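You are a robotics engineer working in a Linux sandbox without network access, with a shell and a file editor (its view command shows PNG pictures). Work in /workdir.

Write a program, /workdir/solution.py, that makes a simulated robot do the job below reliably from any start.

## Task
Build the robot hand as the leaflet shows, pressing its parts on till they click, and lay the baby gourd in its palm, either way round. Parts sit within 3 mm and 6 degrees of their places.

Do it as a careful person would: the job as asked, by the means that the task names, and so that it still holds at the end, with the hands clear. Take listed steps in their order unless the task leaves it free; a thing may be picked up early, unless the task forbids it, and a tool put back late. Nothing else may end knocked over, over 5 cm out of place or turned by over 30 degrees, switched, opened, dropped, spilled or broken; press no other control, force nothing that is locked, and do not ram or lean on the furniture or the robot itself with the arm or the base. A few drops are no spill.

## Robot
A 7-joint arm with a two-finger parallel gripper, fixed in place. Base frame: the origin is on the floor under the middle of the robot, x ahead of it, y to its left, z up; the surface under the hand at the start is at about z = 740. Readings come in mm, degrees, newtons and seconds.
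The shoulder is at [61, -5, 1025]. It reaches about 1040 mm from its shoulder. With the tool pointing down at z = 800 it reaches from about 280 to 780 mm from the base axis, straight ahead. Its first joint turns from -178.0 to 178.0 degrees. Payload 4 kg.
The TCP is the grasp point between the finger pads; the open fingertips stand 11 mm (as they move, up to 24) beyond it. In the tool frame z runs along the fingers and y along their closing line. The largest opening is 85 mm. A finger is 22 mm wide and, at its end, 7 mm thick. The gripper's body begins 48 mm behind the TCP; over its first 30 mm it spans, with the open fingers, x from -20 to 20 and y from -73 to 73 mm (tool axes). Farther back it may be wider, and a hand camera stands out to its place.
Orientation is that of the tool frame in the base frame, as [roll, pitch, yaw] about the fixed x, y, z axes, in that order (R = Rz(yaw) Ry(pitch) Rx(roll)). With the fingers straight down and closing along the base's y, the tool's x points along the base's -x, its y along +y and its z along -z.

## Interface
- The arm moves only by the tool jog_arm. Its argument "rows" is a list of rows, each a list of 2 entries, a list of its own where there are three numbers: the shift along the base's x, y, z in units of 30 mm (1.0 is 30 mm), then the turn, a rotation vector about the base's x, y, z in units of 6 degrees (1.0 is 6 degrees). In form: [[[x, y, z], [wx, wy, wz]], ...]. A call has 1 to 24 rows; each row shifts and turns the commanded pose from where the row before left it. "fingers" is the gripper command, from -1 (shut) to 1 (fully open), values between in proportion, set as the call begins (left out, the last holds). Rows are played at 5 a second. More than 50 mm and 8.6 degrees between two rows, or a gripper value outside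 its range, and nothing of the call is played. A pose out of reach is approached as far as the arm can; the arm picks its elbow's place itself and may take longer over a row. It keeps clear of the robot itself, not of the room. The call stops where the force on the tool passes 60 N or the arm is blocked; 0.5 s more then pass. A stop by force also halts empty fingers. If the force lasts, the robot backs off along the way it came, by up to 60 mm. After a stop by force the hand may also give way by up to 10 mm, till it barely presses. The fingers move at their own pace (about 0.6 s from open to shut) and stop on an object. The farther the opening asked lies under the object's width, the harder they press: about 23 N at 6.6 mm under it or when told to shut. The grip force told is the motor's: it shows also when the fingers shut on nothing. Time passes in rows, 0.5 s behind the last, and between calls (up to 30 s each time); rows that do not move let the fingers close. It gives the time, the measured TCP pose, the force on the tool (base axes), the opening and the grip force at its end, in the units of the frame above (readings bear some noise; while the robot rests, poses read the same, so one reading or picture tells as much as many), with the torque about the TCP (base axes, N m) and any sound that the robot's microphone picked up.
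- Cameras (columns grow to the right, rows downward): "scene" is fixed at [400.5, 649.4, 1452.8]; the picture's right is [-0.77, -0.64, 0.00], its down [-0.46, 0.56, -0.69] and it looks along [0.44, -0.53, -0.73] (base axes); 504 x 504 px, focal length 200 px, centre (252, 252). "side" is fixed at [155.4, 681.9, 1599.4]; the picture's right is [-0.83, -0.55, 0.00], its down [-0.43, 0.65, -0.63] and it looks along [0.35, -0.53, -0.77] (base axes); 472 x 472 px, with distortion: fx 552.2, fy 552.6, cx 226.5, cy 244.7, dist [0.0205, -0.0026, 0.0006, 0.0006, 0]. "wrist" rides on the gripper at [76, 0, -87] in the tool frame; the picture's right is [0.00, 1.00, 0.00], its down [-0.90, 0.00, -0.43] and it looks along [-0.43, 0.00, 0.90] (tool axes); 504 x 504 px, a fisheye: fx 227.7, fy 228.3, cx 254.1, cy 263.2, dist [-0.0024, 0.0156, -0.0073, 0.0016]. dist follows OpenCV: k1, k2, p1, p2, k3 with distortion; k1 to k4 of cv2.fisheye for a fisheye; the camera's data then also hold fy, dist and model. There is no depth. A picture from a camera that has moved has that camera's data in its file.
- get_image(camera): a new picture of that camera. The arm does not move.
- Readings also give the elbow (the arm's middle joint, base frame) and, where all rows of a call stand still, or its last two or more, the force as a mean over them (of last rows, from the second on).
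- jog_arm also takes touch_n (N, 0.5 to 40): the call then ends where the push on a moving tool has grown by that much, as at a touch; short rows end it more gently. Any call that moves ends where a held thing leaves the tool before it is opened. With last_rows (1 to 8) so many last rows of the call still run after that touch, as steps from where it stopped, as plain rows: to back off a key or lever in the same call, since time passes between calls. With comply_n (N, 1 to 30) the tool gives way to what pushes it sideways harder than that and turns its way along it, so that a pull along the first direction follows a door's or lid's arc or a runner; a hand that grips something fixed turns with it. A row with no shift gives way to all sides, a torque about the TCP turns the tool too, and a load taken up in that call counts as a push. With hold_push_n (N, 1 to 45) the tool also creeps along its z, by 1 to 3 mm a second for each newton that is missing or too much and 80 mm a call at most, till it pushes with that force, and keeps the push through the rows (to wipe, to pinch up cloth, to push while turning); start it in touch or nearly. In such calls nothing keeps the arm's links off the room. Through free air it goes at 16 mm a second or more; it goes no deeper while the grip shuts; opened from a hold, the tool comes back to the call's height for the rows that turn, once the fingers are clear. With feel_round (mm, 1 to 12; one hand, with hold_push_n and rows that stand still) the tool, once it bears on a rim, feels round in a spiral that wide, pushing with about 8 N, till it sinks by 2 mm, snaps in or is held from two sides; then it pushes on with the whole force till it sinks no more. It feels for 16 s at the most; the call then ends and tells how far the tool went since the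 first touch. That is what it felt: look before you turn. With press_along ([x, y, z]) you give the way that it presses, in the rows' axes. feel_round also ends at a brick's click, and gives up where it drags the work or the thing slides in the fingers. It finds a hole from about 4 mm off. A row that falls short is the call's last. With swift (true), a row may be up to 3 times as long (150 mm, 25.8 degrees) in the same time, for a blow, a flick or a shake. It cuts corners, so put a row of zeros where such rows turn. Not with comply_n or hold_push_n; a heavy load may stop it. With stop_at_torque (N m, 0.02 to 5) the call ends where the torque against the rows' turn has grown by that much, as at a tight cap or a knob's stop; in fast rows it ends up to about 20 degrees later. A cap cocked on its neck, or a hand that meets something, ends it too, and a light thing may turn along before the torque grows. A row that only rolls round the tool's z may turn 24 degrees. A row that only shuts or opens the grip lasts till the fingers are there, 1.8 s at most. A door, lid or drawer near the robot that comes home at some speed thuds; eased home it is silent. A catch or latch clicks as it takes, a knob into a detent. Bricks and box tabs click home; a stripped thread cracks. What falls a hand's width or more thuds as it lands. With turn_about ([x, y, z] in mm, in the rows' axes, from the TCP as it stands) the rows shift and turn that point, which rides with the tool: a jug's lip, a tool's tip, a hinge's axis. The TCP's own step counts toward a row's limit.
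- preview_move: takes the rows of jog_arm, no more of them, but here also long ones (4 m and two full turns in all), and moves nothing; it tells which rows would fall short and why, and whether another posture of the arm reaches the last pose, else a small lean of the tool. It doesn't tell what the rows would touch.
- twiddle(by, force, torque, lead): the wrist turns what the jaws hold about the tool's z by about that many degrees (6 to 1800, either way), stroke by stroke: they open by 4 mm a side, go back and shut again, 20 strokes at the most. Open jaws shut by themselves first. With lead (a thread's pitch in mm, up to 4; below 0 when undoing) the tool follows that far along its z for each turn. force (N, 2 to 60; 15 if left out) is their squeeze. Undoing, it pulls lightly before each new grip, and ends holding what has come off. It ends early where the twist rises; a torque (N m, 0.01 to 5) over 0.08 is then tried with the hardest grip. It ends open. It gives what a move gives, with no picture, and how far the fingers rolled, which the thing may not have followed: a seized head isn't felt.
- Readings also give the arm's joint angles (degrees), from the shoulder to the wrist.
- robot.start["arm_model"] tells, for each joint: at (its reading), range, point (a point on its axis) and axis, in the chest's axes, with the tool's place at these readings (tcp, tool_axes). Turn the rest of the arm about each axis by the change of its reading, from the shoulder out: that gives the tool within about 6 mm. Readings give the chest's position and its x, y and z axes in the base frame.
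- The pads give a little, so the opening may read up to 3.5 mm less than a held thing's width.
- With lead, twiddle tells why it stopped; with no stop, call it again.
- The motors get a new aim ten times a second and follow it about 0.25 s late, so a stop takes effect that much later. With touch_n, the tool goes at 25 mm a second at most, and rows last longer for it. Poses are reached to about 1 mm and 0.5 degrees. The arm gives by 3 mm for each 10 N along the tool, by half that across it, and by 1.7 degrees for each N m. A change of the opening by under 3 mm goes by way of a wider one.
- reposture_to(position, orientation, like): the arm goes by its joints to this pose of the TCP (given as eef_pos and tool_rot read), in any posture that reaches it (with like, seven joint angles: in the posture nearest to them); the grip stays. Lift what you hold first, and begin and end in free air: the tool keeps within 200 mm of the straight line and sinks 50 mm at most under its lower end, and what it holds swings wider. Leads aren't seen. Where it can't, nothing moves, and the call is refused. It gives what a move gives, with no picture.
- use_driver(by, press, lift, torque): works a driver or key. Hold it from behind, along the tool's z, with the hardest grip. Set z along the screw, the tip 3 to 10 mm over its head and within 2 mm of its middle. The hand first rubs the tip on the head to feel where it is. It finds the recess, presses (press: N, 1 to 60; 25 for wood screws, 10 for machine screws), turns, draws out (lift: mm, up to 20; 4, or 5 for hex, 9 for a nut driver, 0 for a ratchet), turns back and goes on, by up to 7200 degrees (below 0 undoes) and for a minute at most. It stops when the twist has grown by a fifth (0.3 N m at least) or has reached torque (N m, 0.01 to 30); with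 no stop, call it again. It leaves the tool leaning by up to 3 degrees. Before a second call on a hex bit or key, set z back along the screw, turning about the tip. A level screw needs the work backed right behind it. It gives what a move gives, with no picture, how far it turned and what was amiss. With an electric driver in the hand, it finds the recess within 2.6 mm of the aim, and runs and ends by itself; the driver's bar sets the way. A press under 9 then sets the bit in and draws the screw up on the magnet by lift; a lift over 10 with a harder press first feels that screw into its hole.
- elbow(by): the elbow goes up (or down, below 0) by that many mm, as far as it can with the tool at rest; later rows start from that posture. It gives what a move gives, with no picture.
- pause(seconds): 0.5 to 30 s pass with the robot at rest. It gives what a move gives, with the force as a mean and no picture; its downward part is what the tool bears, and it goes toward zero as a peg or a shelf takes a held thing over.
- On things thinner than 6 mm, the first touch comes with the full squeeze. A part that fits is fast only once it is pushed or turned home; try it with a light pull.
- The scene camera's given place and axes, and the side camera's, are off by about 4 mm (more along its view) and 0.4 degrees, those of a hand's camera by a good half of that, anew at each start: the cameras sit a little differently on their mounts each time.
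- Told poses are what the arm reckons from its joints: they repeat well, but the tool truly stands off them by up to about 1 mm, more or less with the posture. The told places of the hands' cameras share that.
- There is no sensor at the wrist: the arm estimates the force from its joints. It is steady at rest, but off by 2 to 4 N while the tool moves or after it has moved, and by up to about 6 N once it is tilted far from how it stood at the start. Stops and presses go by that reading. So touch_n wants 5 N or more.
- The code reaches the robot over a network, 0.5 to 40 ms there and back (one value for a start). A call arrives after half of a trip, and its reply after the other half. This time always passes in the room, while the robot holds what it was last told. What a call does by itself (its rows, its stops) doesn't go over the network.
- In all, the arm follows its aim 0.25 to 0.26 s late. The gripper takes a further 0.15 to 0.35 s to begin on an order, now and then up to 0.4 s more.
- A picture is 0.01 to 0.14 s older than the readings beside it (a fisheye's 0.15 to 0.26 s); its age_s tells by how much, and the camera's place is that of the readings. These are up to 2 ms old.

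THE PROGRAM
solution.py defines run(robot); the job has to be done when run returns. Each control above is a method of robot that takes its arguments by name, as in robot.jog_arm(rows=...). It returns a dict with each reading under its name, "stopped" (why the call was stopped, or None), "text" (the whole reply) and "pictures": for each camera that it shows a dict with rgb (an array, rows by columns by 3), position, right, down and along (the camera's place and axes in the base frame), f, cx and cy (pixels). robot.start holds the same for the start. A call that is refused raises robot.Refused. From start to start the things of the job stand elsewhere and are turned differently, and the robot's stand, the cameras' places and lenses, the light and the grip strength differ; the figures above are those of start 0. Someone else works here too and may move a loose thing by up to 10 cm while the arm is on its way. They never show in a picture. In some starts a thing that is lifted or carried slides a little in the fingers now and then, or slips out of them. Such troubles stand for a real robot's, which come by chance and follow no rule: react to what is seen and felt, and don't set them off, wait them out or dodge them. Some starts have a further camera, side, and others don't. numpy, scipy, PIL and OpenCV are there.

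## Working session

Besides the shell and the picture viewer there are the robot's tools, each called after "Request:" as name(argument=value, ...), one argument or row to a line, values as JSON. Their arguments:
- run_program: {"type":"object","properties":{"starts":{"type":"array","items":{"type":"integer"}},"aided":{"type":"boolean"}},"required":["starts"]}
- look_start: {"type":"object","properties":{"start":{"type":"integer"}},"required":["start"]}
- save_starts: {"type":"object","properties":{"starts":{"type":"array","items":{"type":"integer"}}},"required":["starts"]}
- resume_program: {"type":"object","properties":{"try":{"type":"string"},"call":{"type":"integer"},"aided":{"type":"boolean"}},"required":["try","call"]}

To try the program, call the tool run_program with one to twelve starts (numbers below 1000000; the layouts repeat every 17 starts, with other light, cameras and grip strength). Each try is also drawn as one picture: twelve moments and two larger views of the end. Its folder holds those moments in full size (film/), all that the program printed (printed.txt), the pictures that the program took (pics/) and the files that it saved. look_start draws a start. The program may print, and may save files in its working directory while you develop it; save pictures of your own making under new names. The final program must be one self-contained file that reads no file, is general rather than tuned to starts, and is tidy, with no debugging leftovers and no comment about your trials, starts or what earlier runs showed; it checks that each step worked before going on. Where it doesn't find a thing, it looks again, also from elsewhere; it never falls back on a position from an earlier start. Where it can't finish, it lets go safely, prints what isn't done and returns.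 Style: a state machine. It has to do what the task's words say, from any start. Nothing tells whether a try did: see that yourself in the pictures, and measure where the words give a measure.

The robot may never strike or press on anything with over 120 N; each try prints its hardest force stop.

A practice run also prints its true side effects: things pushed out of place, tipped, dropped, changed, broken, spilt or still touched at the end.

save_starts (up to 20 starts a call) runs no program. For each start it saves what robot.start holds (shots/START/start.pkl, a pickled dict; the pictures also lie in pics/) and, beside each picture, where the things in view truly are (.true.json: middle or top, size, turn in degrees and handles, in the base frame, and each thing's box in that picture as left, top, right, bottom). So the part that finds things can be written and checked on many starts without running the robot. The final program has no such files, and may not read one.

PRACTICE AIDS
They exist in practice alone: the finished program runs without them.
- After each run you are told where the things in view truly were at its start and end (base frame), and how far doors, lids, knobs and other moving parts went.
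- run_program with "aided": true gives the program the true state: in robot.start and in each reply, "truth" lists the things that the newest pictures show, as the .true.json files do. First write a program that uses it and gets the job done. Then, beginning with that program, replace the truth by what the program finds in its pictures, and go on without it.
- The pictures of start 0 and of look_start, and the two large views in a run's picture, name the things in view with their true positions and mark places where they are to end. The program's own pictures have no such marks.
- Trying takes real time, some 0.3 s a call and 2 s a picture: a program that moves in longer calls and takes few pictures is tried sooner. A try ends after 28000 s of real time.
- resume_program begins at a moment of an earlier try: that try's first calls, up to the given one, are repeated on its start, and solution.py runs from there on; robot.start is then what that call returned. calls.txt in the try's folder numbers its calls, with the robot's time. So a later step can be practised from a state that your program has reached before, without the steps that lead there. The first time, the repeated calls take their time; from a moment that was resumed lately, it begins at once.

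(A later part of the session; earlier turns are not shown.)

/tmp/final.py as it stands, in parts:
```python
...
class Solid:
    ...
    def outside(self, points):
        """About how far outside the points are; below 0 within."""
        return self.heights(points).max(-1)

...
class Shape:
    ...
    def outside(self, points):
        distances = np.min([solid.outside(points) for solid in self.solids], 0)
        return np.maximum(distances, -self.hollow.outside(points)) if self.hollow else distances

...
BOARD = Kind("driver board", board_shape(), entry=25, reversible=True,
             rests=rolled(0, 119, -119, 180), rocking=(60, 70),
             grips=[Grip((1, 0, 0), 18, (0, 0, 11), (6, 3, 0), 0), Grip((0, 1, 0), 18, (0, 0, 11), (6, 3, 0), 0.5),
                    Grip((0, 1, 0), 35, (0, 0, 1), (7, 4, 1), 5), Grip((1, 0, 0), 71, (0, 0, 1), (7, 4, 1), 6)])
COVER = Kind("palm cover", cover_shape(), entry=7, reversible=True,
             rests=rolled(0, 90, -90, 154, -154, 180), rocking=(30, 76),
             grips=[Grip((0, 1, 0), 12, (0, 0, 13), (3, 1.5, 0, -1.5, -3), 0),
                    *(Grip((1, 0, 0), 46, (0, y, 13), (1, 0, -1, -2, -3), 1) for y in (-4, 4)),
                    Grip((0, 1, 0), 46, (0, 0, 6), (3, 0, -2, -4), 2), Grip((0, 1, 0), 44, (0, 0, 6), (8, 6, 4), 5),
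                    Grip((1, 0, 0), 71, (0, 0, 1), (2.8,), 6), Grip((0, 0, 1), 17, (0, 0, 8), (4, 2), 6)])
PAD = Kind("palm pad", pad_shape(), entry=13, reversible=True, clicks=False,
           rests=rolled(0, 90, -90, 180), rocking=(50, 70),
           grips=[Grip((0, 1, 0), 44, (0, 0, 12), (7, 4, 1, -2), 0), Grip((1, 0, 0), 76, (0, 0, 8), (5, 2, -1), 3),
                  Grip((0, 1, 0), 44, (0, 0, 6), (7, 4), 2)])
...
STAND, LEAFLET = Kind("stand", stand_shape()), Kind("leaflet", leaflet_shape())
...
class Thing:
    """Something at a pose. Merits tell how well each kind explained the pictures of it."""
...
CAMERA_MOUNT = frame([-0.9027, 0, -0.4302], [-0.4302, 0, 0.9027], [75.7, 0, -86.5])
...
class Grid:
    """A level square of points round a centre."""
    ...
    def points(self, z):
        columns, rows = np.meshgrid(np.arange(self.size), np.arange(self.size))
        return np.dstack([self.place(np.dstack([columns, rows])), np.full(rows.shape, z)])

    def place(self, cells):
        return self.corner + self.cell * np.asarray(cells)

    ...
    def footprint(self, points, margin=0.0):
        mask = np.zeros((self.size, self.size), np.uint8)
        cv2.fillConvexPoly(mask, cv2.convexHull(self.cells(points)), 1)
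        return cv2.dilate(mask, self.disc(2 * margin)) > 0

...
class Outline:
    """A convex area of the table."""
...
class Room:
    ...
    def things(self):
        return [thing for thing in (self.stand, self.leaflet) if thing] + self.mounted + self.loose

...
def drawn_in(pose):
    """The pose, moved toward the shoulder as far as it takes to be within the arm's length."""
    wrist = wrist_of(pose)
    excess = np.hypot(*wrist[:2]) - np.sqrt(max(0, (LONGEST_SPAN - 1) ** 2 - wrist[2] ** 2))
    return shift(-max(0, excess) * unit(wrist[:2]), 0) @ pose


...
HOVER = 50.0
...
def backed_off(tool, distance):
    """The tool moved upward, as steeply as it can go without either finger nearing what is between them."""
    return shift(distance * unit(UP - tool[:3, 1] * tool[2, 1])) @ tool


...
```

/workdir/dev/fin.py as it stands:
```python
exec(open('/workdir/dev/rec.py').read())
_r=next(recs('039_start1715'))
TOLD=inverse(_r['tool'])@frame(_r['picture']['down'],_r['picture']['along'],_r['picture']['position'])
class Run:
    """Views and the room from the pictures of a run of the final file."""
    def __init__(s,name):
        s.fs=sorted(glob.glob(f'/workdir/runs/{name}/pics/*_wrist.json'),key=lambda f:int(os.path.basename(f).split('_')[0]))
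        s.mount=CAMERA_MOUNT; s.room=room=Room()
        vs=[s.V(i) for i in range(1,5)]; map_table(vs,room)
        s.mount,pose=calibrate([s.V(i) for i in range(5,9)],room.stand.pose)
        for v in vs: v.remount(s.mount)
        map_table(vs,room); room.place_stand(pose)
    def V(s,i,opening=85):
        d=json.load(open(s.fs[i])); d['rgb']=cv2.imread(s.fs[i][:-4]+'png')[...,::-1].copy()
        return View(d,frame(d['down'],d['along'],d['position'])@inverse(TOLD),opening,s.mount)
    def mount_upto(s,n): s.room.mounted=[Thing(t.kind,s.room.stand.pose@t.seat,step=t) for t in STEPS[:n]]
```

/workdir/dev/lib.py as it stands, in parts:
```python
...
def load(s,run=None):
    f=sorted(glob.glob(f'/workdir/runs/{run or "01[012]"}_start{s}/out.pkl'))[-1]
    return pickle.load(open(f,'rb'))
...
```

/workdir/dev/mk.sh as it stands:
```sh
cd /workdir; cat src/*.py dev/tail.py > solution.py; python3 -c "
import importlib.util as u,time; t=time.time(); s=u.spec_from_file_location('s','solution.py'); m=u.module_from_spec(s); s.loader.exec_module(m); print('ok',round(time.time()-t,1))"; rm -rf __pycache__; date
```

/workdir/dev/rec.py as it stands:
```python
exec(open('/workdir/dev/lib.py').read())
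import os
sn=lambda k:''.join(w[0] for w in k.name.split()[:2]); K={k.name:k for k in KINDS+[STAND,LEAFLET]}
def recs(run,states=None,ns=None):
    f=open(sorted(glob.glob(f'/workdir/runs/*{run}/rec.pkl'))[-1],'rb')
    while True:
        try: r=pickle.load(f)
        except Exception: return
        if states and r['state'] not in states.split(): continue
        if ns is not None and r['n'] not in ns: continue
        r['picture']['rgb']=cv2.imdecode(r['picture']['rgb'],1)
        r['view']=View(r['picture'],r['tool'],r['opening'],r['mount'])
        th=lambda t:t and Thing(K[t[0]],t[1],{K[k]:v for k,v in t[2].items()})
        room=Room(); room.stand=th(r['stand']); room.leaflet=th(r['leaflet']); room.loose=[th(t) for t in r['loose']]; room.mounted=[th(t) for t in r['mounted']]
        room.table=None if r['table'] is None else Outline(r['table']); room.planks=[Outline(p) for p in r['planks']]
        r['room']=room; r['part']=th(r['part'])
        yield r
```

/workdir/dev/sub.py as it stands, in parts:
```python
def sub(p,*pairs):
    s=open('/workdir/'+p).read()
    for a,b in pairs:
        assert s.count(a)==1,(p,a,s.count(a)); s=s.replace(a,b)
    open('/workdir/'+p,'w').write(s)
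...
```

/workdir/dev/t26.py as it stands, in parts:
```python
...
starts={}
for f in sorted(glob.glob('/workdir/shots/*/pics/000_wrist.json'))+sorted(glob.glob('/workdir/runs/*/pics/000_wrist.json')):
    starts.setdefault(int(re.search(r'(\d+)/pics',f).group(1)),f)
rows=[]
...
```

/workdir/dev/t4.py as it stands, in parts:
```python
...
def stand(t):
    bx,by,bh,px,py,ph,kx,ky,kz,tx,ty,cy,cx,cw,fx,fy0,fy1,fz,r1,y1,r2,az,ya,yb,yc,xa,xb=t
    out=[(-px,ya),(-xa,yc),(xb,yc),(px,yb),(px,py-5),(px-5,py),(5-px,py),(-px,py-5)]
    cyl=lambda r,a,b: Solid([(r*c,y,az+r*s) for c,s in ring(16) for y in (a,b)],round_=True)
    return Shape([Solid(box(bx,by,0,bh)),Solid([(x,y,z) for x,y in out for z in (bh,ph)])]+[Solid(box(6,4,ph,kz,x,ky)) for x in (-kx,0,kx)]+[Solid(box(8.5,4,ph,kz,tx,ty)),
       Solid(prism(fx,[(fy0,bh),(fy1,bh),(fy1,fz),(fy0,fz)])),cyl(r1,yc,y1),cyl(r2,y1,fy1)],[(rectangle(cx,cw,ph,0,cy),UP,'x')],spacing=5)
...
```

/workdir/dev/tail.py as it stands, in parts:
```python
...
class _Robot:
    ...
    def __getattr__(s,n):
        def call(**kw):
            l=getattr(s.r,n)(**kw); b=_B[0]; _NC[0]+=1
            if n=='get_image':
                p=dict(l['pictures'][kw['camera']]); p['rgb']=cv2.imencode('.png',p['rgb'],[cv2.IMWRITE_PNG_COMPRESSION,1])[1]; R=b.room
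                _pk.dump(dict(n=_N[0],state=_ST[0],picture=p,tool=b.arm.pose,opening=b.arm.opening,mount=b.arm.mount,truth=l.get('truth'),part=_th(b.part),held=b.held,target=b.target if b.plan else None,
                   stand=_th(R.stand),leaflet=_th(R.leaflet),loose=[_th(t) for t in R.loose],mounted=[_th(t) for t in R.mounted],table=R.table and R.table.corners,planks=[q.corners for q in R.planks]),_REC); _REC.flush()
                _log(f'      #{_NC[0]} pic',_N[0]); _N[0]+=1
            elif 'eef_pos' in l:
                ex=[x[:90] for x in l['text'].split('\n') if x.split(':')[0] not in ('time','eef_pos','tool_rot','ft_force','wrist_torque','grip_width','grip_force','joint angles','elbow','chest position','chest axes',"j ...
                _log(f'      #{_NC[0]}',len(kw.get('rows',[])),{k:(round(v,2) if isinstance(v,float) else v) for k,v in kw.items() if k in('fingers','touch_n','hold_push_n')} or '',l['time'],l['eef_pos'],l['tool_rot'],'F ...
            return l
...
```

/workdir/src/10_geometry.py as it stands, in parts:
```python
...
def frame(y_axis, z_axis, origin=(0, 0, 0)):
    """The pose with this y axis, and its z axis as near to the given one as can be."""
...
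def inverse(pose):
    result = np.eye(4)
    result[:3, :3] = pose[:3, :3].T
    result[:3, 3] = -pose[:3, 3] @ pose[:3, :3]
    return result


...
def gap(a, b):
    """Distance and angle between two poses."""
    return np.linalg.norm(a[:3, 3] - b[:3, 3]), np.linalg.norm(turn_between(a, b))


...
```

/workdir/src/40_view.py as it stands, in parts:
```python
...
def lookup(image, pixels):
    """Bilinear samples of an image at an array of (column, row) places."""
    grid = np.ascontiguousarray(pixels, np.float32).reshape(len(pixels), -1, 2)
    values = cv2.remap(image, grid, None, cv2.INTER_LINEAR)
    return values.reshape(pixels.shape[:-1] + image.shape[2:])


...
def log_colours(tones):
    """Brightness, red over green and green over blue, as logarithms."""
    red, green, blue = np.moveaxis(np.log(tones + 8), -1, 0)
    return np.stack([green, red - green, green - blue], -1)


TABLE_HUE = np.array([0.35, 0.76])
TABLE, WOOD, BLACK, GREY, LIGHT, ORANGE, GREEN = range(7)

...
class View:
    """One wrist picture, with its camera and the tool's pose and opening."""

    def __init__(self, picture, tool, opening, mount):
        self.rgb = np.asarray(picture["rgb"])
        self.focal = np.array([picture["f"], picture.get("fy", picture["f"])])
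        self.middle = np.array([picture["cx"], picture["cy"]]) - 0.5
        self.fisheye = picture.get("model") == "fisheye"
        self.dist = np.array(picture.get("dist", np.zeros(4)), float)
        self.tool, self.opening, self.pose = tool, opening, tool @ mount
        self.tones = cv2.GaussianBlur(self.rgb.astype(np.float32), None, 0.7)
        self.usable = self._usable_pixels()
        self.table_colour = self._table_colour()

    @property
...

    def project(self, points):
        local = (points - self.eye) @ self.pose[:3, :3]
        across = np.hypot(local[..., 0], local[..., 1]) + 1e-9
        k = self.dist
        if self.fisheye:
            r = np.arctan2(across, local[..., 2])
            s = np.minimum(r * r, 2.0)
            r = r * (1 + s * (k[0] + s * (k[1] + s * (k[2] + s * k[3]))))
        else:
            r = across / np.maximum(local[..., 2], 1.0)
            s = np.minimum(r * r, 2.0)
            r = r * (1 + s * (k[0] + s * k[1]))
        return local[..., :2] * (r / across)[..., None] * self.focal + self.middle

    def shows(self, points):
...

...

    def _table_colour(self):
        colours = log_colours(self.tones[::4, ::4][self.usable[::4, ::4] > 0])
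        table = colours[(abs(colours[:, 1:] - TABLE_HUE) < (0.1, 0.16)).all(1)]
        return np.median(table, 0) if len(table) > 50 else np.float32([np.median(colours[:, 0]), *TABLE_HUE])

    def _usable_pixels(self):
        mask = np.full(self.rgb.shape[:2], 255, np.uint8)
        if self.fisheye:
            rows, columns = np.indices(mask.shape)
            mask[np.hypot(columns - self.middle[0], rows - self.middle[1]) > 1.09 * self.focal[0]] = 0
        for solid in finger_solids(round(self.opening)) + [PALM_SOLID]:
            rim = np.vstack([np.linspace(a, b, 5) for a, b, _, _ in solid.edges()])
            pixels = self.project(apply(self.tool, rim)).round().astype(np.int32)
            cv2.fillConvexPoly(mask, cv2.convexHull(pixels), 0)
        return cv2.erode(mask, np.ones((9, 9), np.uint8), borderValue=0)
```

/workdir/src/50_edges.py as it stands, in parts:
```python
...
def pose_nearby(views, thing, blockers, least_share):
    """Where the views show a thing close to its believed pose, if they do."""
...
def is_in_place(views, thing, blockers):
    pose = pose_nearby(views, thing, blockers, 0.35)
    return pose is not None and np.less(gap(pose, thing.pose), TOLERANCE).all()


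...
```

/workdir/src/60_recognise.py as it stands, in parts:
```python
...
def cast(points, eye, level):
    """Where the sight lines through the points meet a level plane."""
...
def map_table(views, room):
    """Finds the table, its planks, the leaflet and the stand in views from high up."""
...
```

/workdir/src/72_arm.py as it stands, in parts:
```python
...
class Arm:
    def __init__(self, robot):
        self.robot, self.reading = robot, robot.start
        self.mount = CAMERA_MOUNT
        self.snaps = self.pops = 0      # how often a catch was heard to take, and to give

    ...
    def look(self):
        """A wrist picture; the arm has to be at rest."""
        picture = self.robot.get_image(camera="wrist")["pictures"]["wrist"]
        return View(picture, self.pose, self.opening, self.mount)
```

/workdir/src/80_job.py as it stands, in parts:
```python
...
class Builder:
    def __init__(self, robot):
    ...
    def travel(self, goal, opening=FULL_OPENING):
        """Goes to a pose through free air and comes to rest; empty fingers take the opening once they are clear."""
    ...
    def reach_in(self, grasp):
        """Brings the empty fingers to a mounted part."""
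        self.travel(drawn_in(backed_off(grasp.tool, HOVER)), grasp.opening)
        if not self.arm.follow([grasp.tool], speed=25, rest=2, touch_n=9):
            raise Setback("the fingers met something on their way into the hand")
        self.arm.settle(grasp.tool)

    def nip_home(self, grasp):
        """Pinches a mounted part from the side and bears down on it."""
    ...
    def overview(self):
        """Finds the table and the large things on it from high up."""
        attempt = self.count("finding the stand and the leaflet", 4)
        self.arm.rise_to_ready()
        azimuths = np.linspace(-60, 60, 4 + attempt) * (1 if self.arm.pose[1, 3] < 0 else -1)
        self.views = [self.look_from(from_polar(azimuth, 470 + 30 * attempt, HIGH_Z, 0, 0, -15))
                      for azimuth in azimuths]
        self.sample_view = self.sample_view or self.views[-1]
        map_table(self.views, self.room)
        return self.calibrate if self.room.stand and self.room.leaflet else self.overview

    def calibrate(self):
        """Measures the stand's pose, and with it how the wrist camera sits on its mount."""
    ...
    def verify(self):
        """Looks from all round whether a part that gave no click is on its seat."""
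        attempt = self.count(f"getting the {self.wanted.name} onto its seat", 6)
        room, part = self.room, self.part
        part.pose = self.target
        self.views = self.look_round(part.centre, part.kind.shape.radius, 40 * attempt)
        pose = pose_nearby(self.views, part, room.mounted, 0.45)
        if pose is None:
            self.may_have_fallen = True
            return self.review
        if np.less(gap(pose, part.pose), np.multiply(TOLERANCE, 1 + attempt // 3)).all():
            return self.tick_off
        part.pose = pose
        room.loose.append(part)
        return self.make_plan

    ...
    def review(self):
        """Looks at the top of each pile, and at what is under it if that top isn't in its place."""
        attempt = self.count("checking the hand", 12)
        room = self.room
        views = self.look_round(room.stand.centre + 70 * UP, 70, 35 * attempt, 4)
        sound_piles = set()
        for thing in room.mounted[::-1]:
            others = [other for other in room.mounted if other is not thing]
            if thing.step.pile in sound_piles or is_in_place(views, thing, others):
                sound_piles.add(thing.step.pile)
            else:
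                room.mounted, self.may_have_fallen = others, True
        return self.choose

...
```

```bash
cd /workdir && export OMP_NUM_THREADS=1 OPENBLAS_NUM_THREADS=1 && cat > /tmp/e.py <<'E'
exec(open('/workdir/dev/sub.py').read())
sub('src/40_view.py',
('''TABLE_HUE = np.array([0.35, 0.76])
''','''TABLE_HUE = np.array([0.35, 0.76])      # under white light
HUE_SPREAD = (0.1, 0.16)
'''),
('''    def __init__(self, picture, tool, opening, mount):
''','''    def __init__(self, picture, tool, opening, mount, table_hue=TABLE_HUE):
'''),
('''        self.table_colour = self._table_colour()
''','''        self.samples = log_colours(self.tones[::4, ::4][self.usable[::4, ::4] > 0])
        self.balance(table_hue)
'''),
('''    def project(self, points):
''','''    def balance(self, table_hue):
        """Measures the table's colour in this picture; all other colours are judged against it."""
        table = self.samples[(abs(self.samples[:, 1:] - table_hue) < HUE_SPREAD).all(1)]
        unseen = np.float32([np.median(self.samples[:, 0]), *table_hue])
        self.table_colour = np.median(table, 0) if len(table) > 50 else unseen

    def project(self, points):
'''),
('''    def _table_colour(self):
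        colours = log_colours(self.tones[::4, ::4][self.usable[::4, ::4] > 0])
        table = colours[(abs(colours[:, 1:] - TABLE_HUE) < (0.1, 0.16)).all(1)]
        return np.median(table, 0) if len(table) > 50 else np.float32([np.median(colours[:, 0]), *TABLE_HUE])

''',''),
('''        return cv2.erode(mask, np.ones((9, 9), np.uint8), borderValue=0)
''','''        return cv2.erode(mask, np.ones((9, 9), np.uint8), borderValue=0)


def table_hue_in(views):
    """The table's hue under this light: in views from high up, it is the yellowest of the large things."""
    hues = np.vstack([view.samples[:, 1:] for view in views])
    hue = np.median(hues[hues[:, 1] >= np.percentile(hues[:, 1], 80)], 0)
    for _ in range(3):
        near = hues[(abs(hues - hue) < HUE_SPREAD).all(1)]
        hue = np.median(near, 0) if len(near) else TABLE_HUE
    return hue
'''))
sub('src/72_arm.py',
('''        self.mount = CAMERA_MOUNT
''','''        self.mount, self.table_hue = CAMERA_MOUNT, TABLE_HUE
'''),
('self.opening, self.mount)','self.opening, self.mount, self.table_hue)'))
sub('src/80_job.py',
('''        self.sample_view = self.sample_view or self.views[-1]
''','''        self.sample_view = self.sample_view or self.views[-1]
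        self.arm.table_hue = table_hue_in(self.views)
        for view in self.views:
            view.balance(self.arm.table_hue)
'''),
('''        self.travel(drawn_in(backed_off(grasp.tool, HOVER)), grasp.opening)
        pose, unmoved =''','''        try:
            self.travel(drawn_in(backed_off(grasp.tool, HOVER)), grasp.opening)
        except Setback:
            self.failed_grasps.append(grasp.tool)
            raise
        pose, unmoved ='''),
('room.mounted, 0.45)','room.mounted, 0.3 if part.kind is PAD else 0.45)'),
('''        """Looks at the top of each pile, and at what is under it if that top isn't in its place."""
''','''        """Looks at the top of each pile, if that can have come off, and at what is under it if it has."""
'''),
('''            if thing.step.pile in sound_piles or is_in_place(views, thing, others):
''','''            is_fast = thing.kind in (BOARD, COVER) or (thing.kind.clicks and self.open_catches <= 0)
            if is_fast or thing.step.pile in sound_piles or is_in_place(views, thing, others):
'''))
sub('src/50_edges.py',('pose_nearby(views, thing, blockers, 0.35)','pose_nearby(views, thing, blockers, 0.3 if thing.kind is PAD else 0.35)'))
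E
python3 /tmp/e.py; sed -i "s/mount=b.arm.mount,truth/mount=b.arm.mount,hue=b.arm.table_hue,truth/" dev/tail.py; sed -i "s/r\['opening'\],r\['mount'\])/r['opening'],r['mount'],r.get('hue',TABLE_HUE))/" dev/rec.py
cat > dev/t30.py <<'E'
exec(open('/workdir/dev/fin.py').read())
geo=pickle.load(open('/workdir/dev/geo.pkl','rb')); rows={int(r[0]):r for r in np.load('/tmp/rows.npy')}
def wrist(f,g):
    d=json.load(open(f)); d['rgb']=(cv2.imread(f[:-4]+'png')[...,::-1]*np.array(g)).clip(0,255).astype(np.uint8)
    return View(d,frame(d['down'],d['along'],d['position'])@inverse(TOLD),85,CAMERA_MOUNT)
ds=sorted(glob.glob('/workdir/runs/04[124]_start*')); rng=np.random.default_rng(0); E=[]
for d in ds:
    s=int(d.split('start')[1]); fs=sorted(glob.glob(d+'/pics/*_wrist.json'),key=lambda f:int(os.path.basename(f).split('_')[0]))[1:5]
    for g in (np.ones(3),np.exp(rng.choice([-1,1],3)*np.array([.12,.04,.14]))):
        vs=[wrist(f,g) for f in fs]; hue=table_hue_in(vs)
        for v in vs: v.balance(hue)
        room=Room(); map_table(vs,room); tc,pl,sp,lp=geo[s%17]
        e=[*(hue-rows[s][2:4]-np.log([g[0]/g[1],g[1]/g[2]])*.9),*gap(room.stand.pose,sp),*gap(room.leaflet.pose,lp),len(room.planks),Outline(tc).outside(room.table.corners).max(),room.table.outside(tc).max()]
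        E.append(e)
        if e[2]>8 or e[4]>25 or e[6]!=2 or e[7]>60 or s==51003: print(s,g,np.array(e))
print(np.percentile(E,[0,50,100],axis=0))
E
timeout 570 python3 dev/t30.py
```

```text
51003 [1. 1. 1.] [ 0.01 -0.02  2.61  0.37  4.1   0.23  2.    4.    9.76]
51003 [1.13 1.04 1.15] [ 0.02 -0.01  2.58  0.36  4.09  0.23  2.    4.    9.76]
[[-0.01 -0.02  0.65  0.02  1.54  0.01  2.    0.    0.8 ]
 [ 0.   -0.01  2.72  0.18  4.36  0.17  2.    4.28  8.98]
 [ 0.02  0.01  6.31  0.47  6.87  0.44  2.   11.24 20.4 ]]
```

Request:
save_starts(
  starts=[900020,900021,900022,900023,900024,900025,900026,900027,900028,900029,900030,900031,900032,900033,900034,900035,900036,900037,900038,900039],
)

```text
shots/900020: start.pkl, pics/000_scene.true.json, pics/000_wrist.true.json, pics/000_side.true.json
shots/900021: start.pkl, pics/000_scene.true.json, pics/000_wrist.true.json, pics/000_side.true.json
shots/900022: start.pkl, pics/000_scene.true.json, pics/000_wrist.true.json, pics/000_side.true.json
shots/900023: start.pkl, pics/000_scene.true.json, pics/000_wrist.true.json, pics/000_side.true.json
shots/900024: start.pkl, pics/000_scene.true.json, pics/000_wrist.true.json, pics/000_side.true.json
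shots/900025: start.pkl, pics/000_scene.true.json, pics/000_wrist.true.json, pics/000_side.true.json
shots/900026: start.pkl, pics/000_scene.true.json, pics/000_wrist.true.json, pics/000_side.true.json
shots/900027: start.pkl, pics/000_scene.true.json, pics/000_wrist.true.json, pics/000_side.true.json
shots/900028: start.pkl, pics/000_scene.true.json, pics/000_wrist.true.json, pics/000_side.true.json
shots/900029: start.pkl, pics/000_scene.true.json, pics/000_wrist.true.json, pics/000_side.true.json
shots/900030: start.pkl, pics/000_scene.true.json, pics/000_wrist.true.json, pics/000_side.true.json
shots/900031: start.pkl, pics/000_scene.true.json, pics/000_wrist.true.json, pics/000_side.true.json
shots/900032: start.pkl, pics/000_scene.true.json, pics/000_wrist.true.json, pics/000_side.true.json
shots/900033: start.pkl, pics/000_scene.true.json, pics/000_wrist.true.json, pics/000_side.true.json
shots/900034: start.pkl, pics/000_scene.true.json, pics/000_wrist.true.json, pics/000_side.true.json
shots/900035: start.pkl, pics/000_scene.true.json, pics/000_wrist.true.json, pics/000_side.true.json
shots/900036: start.pkl, pics/000_scene.true.json, pics/000_wrist.true.json, pics/000_side.true.json
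shots/900037: start.pkl, pics/000_scene.true.json, pics/000_wrist.true.json, pics/000_side.true.json
shots/900038: start.pkl, pics/000_scene.true.json, pics/000_wrist.true.json, pics/000_side.true.json
shots/900039: start.pkl, pics/000_scene.true.json, pics/000_wrist.true.json, pics/000_side.true.json
```

Request:
save_starts(
  starts=[900040,900041,900042,900043,900044,900045,900046,900047,900048,900049,900050,900051,900052,900053,900054,900055,900056,900057,900058,900059],
)

```text
shots/900040: start.pkl, pics/000_scene.true.json, pics/000_wrist.true.json, pics/000_side.true.json
shots/900041: start.pkl, pics/000_scene.true.json, pics/000_wrist.true.json, pics/000_side.true.json
shots/900042: start.pkl, pics/000_scene.true.json, pics/000_wrist.true.json, pics/000_side.true.json
shots/900043: start.pkl, pics/000_scene.true.json, pics/000_wrist.true.json, pics/000_side.true.json
shots/900044: start.pkl, pics/000_scene.true.json, pics/000_wrist.true.json, pics/000_side.true.json
shots/900045: start.pkl, pics/000_scene.true.json, pics/000_wrist.true.json, pics/000_side.true.json
shots/900046: start.pkl, pics/000_scene.true.json, pics/000_wrist.true.json, pics/000_side.true.json
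shots/900047: start.pkl, pics/000_scene.true.json, pics/000_wrist.true.json, pics/000_side.true.json
shots/900048: start.pkl, pics/000_scene.true.json, pics/000_wrist.true.json, pics/000_side.true.json
shots/900049: start.pkl, pics/000_scene.true.json, pics/000_wrist.true.json, pics/000_side.true.json
shots/900050: start.pkl, pics/000_scene.true.json, pics/000_wrist.true.json, pics/000_side.true.json
shots/900051: start.pkl, pics/000_scene.true.json, pics/000_wrist.true.json, pics/000_side.true.json
shots/900052: start.pkl, pics/000_scene.true.json, pics/000_wrist.true.json, pics/000_side.true.json
shots/900053: start.pkl, pics/000_scene.true.json, pics/000_wrist.true.json, pics/000_side.true.json
shots/900054: start.pkl, pics/000_scene.true.json, pics/000_wrist.true.json, pics/000_side.true.json
shots/900055: start.pkl, pics/000_scene.true.json, pics/000_wrist.true.json, pics/000_side.true.json
shots/900056: start.pkl, pics/000_scene.true.json, pics/000_wrist.true.json, pics/000_side.true.json
shots/900057: start.pkl, pics/000_scene.true.json, pics/000_wrist.true.json, pics/000_side.true.json
shots/900058: start.pkl, pics/000_scene.true.json, pics/000_wrist.true.json, pics/000_side.true.json
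shots/900059: start.pkl, pics/000_scene.true.json, pics/000_wrist.true.json, pics/000_side.true.json
```

Request:
save_starts(
  starts=[900060,900061,900062,900063,900064,900065,900066,900067,900068,900069,900070,900071,900072,900073,900074,900075,900076,900077,900078,900079],
)

```text
shots/900060: start.pkl, pics/000_scene.true.json, pics/000_wrist.true.json, pics/000_side.true.json
shots/900061: start.pkl, pics/000_scene.true.json, pics/000_wrist.true.json, pics/000_side.true.json
shots/900062: start.pkl, pics/000_scene.true.json, pics/000_wrist.true.json, pics/000_side.true.json
shots/900063: start.pkl, pics/000_scene.true.json, pics/000_wrist.true.json, pics/000_side.true.json
shots/900064: start.pkl, pics/000_scene.true.json, pics/000_wrist.true.json, pics/000_side.true.json
shots/900065: start.pkl, pics/000_scene.true.json, pics/000_wrist.true.json, pics/000_side.true.json
shots/900066: start.pkl, pics/000_scene.true.json, pics/000_wrist.true.json, pics/000_side.true.json
shots/900067: start.pkl, pics/000_scene.true.json, pics/000_wrist.true.json, pics/000_side.true.json
shots/900068: start.pkl, pics/000_scene.true.json, pics/000_wrist.true.json, pics/000_side.true.json
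shots/900069: start.pkl, pics/000_scene.true.json, pics/000_wrist.true.json, pics/000_side.true.json
shots/900070: start.pkl, pics/000_scene.true.json, pics/000_wrist.true.json, pics/000_side.true.json
shots/900071: start.pkl, pics/000_scene.true.json, pics/000_wrist.true.json, pics/000_side.true.json
shots/900072: start.pkl, pics/000_scene.true.json, pics/000_wrist.true.json, pics/000_side.true.json
shots/900073: start.pkl, pics/000_scene.true.json, pics/000_wrist.true.json, pics/000_side.true.json
shots/900074: start.pkl, pics/000_scene.true.json, pics/000_wrist.true.json, pics/000_side.true.json
shots/900075: start.pkl, pics/000_scene.true.json, pics/000_wrist.true.json, pics/000_side.true.json
shots/900076: start.pkl, pics/000_scene.true.json, pics/000_wrist.true.json, pics/000_side.true.json
shots/900077: start.pkl, pics/000_scene.true.json, pics/000_wrist.true.json, pics/000_side.true.json
shots/900078: start.pkl, pics/000_scene.true.json, pics/000_wrist.true.json, pics/000_side.true.json
shots/900079: start.pkl, pics/000_scene.true.json, pics/000_wrist.true.json, pics/000_side.true.json
```

Request:
save_starts(
  starts=[900080,900081,900082,900083,900084,900085,900086,900087,900088,900089,900090,900091,900092,900093,900094,900095,900096,900097,900098,900099],
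)

```text
shots/900080: start.pkl, pics/000_scene.true.json, pics/000_wrist.true.json, pics/000_side.true.json
shots/900081: start.pkl, pics/000_scene.true.json, pics/000_wrist.true.json, pics/000_side.true.json
shots/900082: start.pkl, pics/000_scene.true.json, pics/000_wrist.true.json, pics/000_side.true.json
shots/900083: start.pkl, pics/000_scene.true.json, pics/000_wrist.true.json, pics/000_side.true.json
shots/900084: start.pkl, pics/000_scene.true.json, pics/000_wrist.true.json, pics/000_side.true.json
shots/900085: start.pkl, pics/000_scene.true.json, pics/000_wrist.true.json, pics/000_side.true.json
shots/900086: start.pkl, pics/000_scene.true.json, pics/000_wrist.true.json, pics/000_side.true.json
shots/900087: start.pkl, pics/000_scene.true.json, pics/000_wrist.true.json, pics/000_side.true.json
shots/900088: start.pkl, pics/000_scene.true.json, pics/000_wrist.true.json, pics/000_side.true.json
shots/900089: start.pkl, pics/000_scene.true.json, pics/000_wrist.true.json, pics/000_side.true.json
shots/900090: start.pkl, pics/000_scene.true.json, pics/000_wrist.true.json, pics/000_side.true.json
shots/900091: start.pkl, pics/000_scene.true.json, pics/000_wrist.true.json, pics/000_side.true.json
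shots/900092: start.pkl, pics/000_scene.true.json, pics/000_wrist.true.json, pics/000_side.true.json
shots/900093: start.pkl, pics/000_scene.true.json, pics/000_wrist.true.json, pics/000_side.true.json
shots/900094: start.pkl, pics/000_scene.true.json, pics/000_wrist.true.json, pics/000_side.true.json
shots/900095: start.pkl, pics/000_scene.true.json, pics/000_wrist.true.json, pics/000_side.true.json
shots/900096: start.pkl, pics/000_scene.true.json, pics/000_wrist.true.json, pics/000_side.true.json
shots/900097: start.pkl, pics/000_scene.true.json, pics/000_wrist.true.json, pics/000_side.true.json
shots/900098: start.pkl, pics/000_scene.true.json, pics/000_wrist.true.json, pics/000_side.true.json
shots/900099: start.pkl, pics/000_scene.true.json, pics/000_wrist.true.json, pics/000_side.true.json
```

```bash
cd /workdir && export OMP_NUM_THREADS=1 OPENBLAS_NUM_THREADS=1 && cat > dev/t31.py <<'E'
exec(open('/workdir/dev/fin.py').read())
import re
geo=pickle.load(open('/workdir/dev/geo.pkl','rb'))
def wrist(f):
    d=json.load(open(f)); d['rgb']=cv2.imread(f[:-4]+'png')[...,::-1].copy()
    return View(d,frame(d['down'],d['along'],d['position'])@inverse(TOLD),85,CAMERA_MOUNT)
starts={}
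for f in sorted(glob.glob('/workdir/shots/*/pics/000_wrist.json'))+sorted(glob.glob('/workdir/runs/*/pics/000_wrist.json')):
    starts.setdefault(int(re.search(r'(\d+)/pics',f).group(1)),f)
rows=[]; g=Grid((450,0),900,6.0); P=g.points(740)
for s,f in starts.items():
    v=wrist(f); tc,pls,sp,lp=geo[s%17]
    pl=np.min([Outline(p).outside(P) for p in pls],0); px=v.project(P)
    t=v.shows(P)&(Outline(tc).outside(P)<-30)&(pl>30)&~g.footprint(cast(Thing(LEAFLET,lp).corners,v.eye,740),30)&~g.footprint(Thing(STAND,sp).corners,30)
    c=log_colours(lookup(v.tones,px))[t]; T=np.median(c,0)
    G=np.float32(v.rgb[...,1]); hp=G-cv2.GaussianBlur(G,None,2); ij=px[t].round().astype(int)
    noise=np.median(abs(hp[ij[:,1],ij[:,0]]))
    gr=lambda a:np.percentile(np.hypot(cv2.Sobel(a,-1,1,0),cv2.Sobel(a,-1,0,1))[300:480,100:400],99.3)
    rows.append([s,*T,noise,gr(G)/gr(cv2.GaussianBlur(G,None,2)),np.subtract(*np.percentile(c[:,0],[90,20])),v.focal[0]])
rows=np.array(rows); print(len(rows)); print(np.percentile(rows[:,1:],[0,10,50,90,100],axis=0))
for k,n in enumerate('bright rg gb noise sharp spread f'.split(),1):
    o=rows[np.argsort(rows[:,k])]; print(n,[(int(r[0]),round(float(r[k]),2)) for r in [*o[:4],*o[-4:]]])
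print(rows[rows[:,0]==51009])
E
python3 dev/t31.py; bash dev/mk.sh
```

```text
196
[[  4.6    0.25   0.69   0.55   1.77   0.08 227.7 ]
 [  4.7    0.32   0.76   0.68   1.89   0.11 227.7 ]
 [  4.85   0.35   0.8    1.     2.3    0.16 227.7 ]
 [  5.     0.39   0.83   1.68   2.59   0.23 227.7 ]
 [  5.17   0.48   0.91   2.12   2.88   0.33 227.7 ]]
bright [(36, 4.6), (9, 4.61), (1700, 4.61), (900082, 4.62), (900090, 5.06), (51004, 5.09), (900097, 5.1), (34012, 5.17)]
rg [(900008, 0.25), (1715, 0.27), (1710, 0.28), (900007, 0.28), (900028, 0.42), (900083, 0.42), (34014, 0.43), (51003, 0.48)]
gb [(1706, 0.69), (1707, 0.7), (34015, 0.71), (1715, 0.71), (900082, 0.86), (900028, 0.88), (51003, 0.89), (900083, 0.91)]
noise [(9, 0.55), (34006, 0.57), (34007, 0.59), (20, 0.59), (900012, 1.92), (1710, 1.93), (27, 2.04), (900024, 2.12)]
sharp [(9, 1.77), (1700, 1.78), (5, 1.79), (900025, 1.8), (34014, 2.77), (900064, 2.8), (900063, 2.81), (1702, 2.88)]
spread [(900019, 0.08), (34015, 0.08), (900053, 0.09), (900013, 0.09), (900098, 0.29), (1702, 0.31), (46, 0.32), (900077, 0.33)]
f [(0, 227.7), (1, 227.7), (10, 227.7), (1007, 227.7), (51008, 227.7), (51009, 227.7), (51010, 227.7), (51011, 227.7)]
[[51009.       4.85     0.32     0.77     1.2      1.89     0.12   227.7 ]]
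ok 0.8
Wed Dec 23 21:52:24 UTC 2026
```

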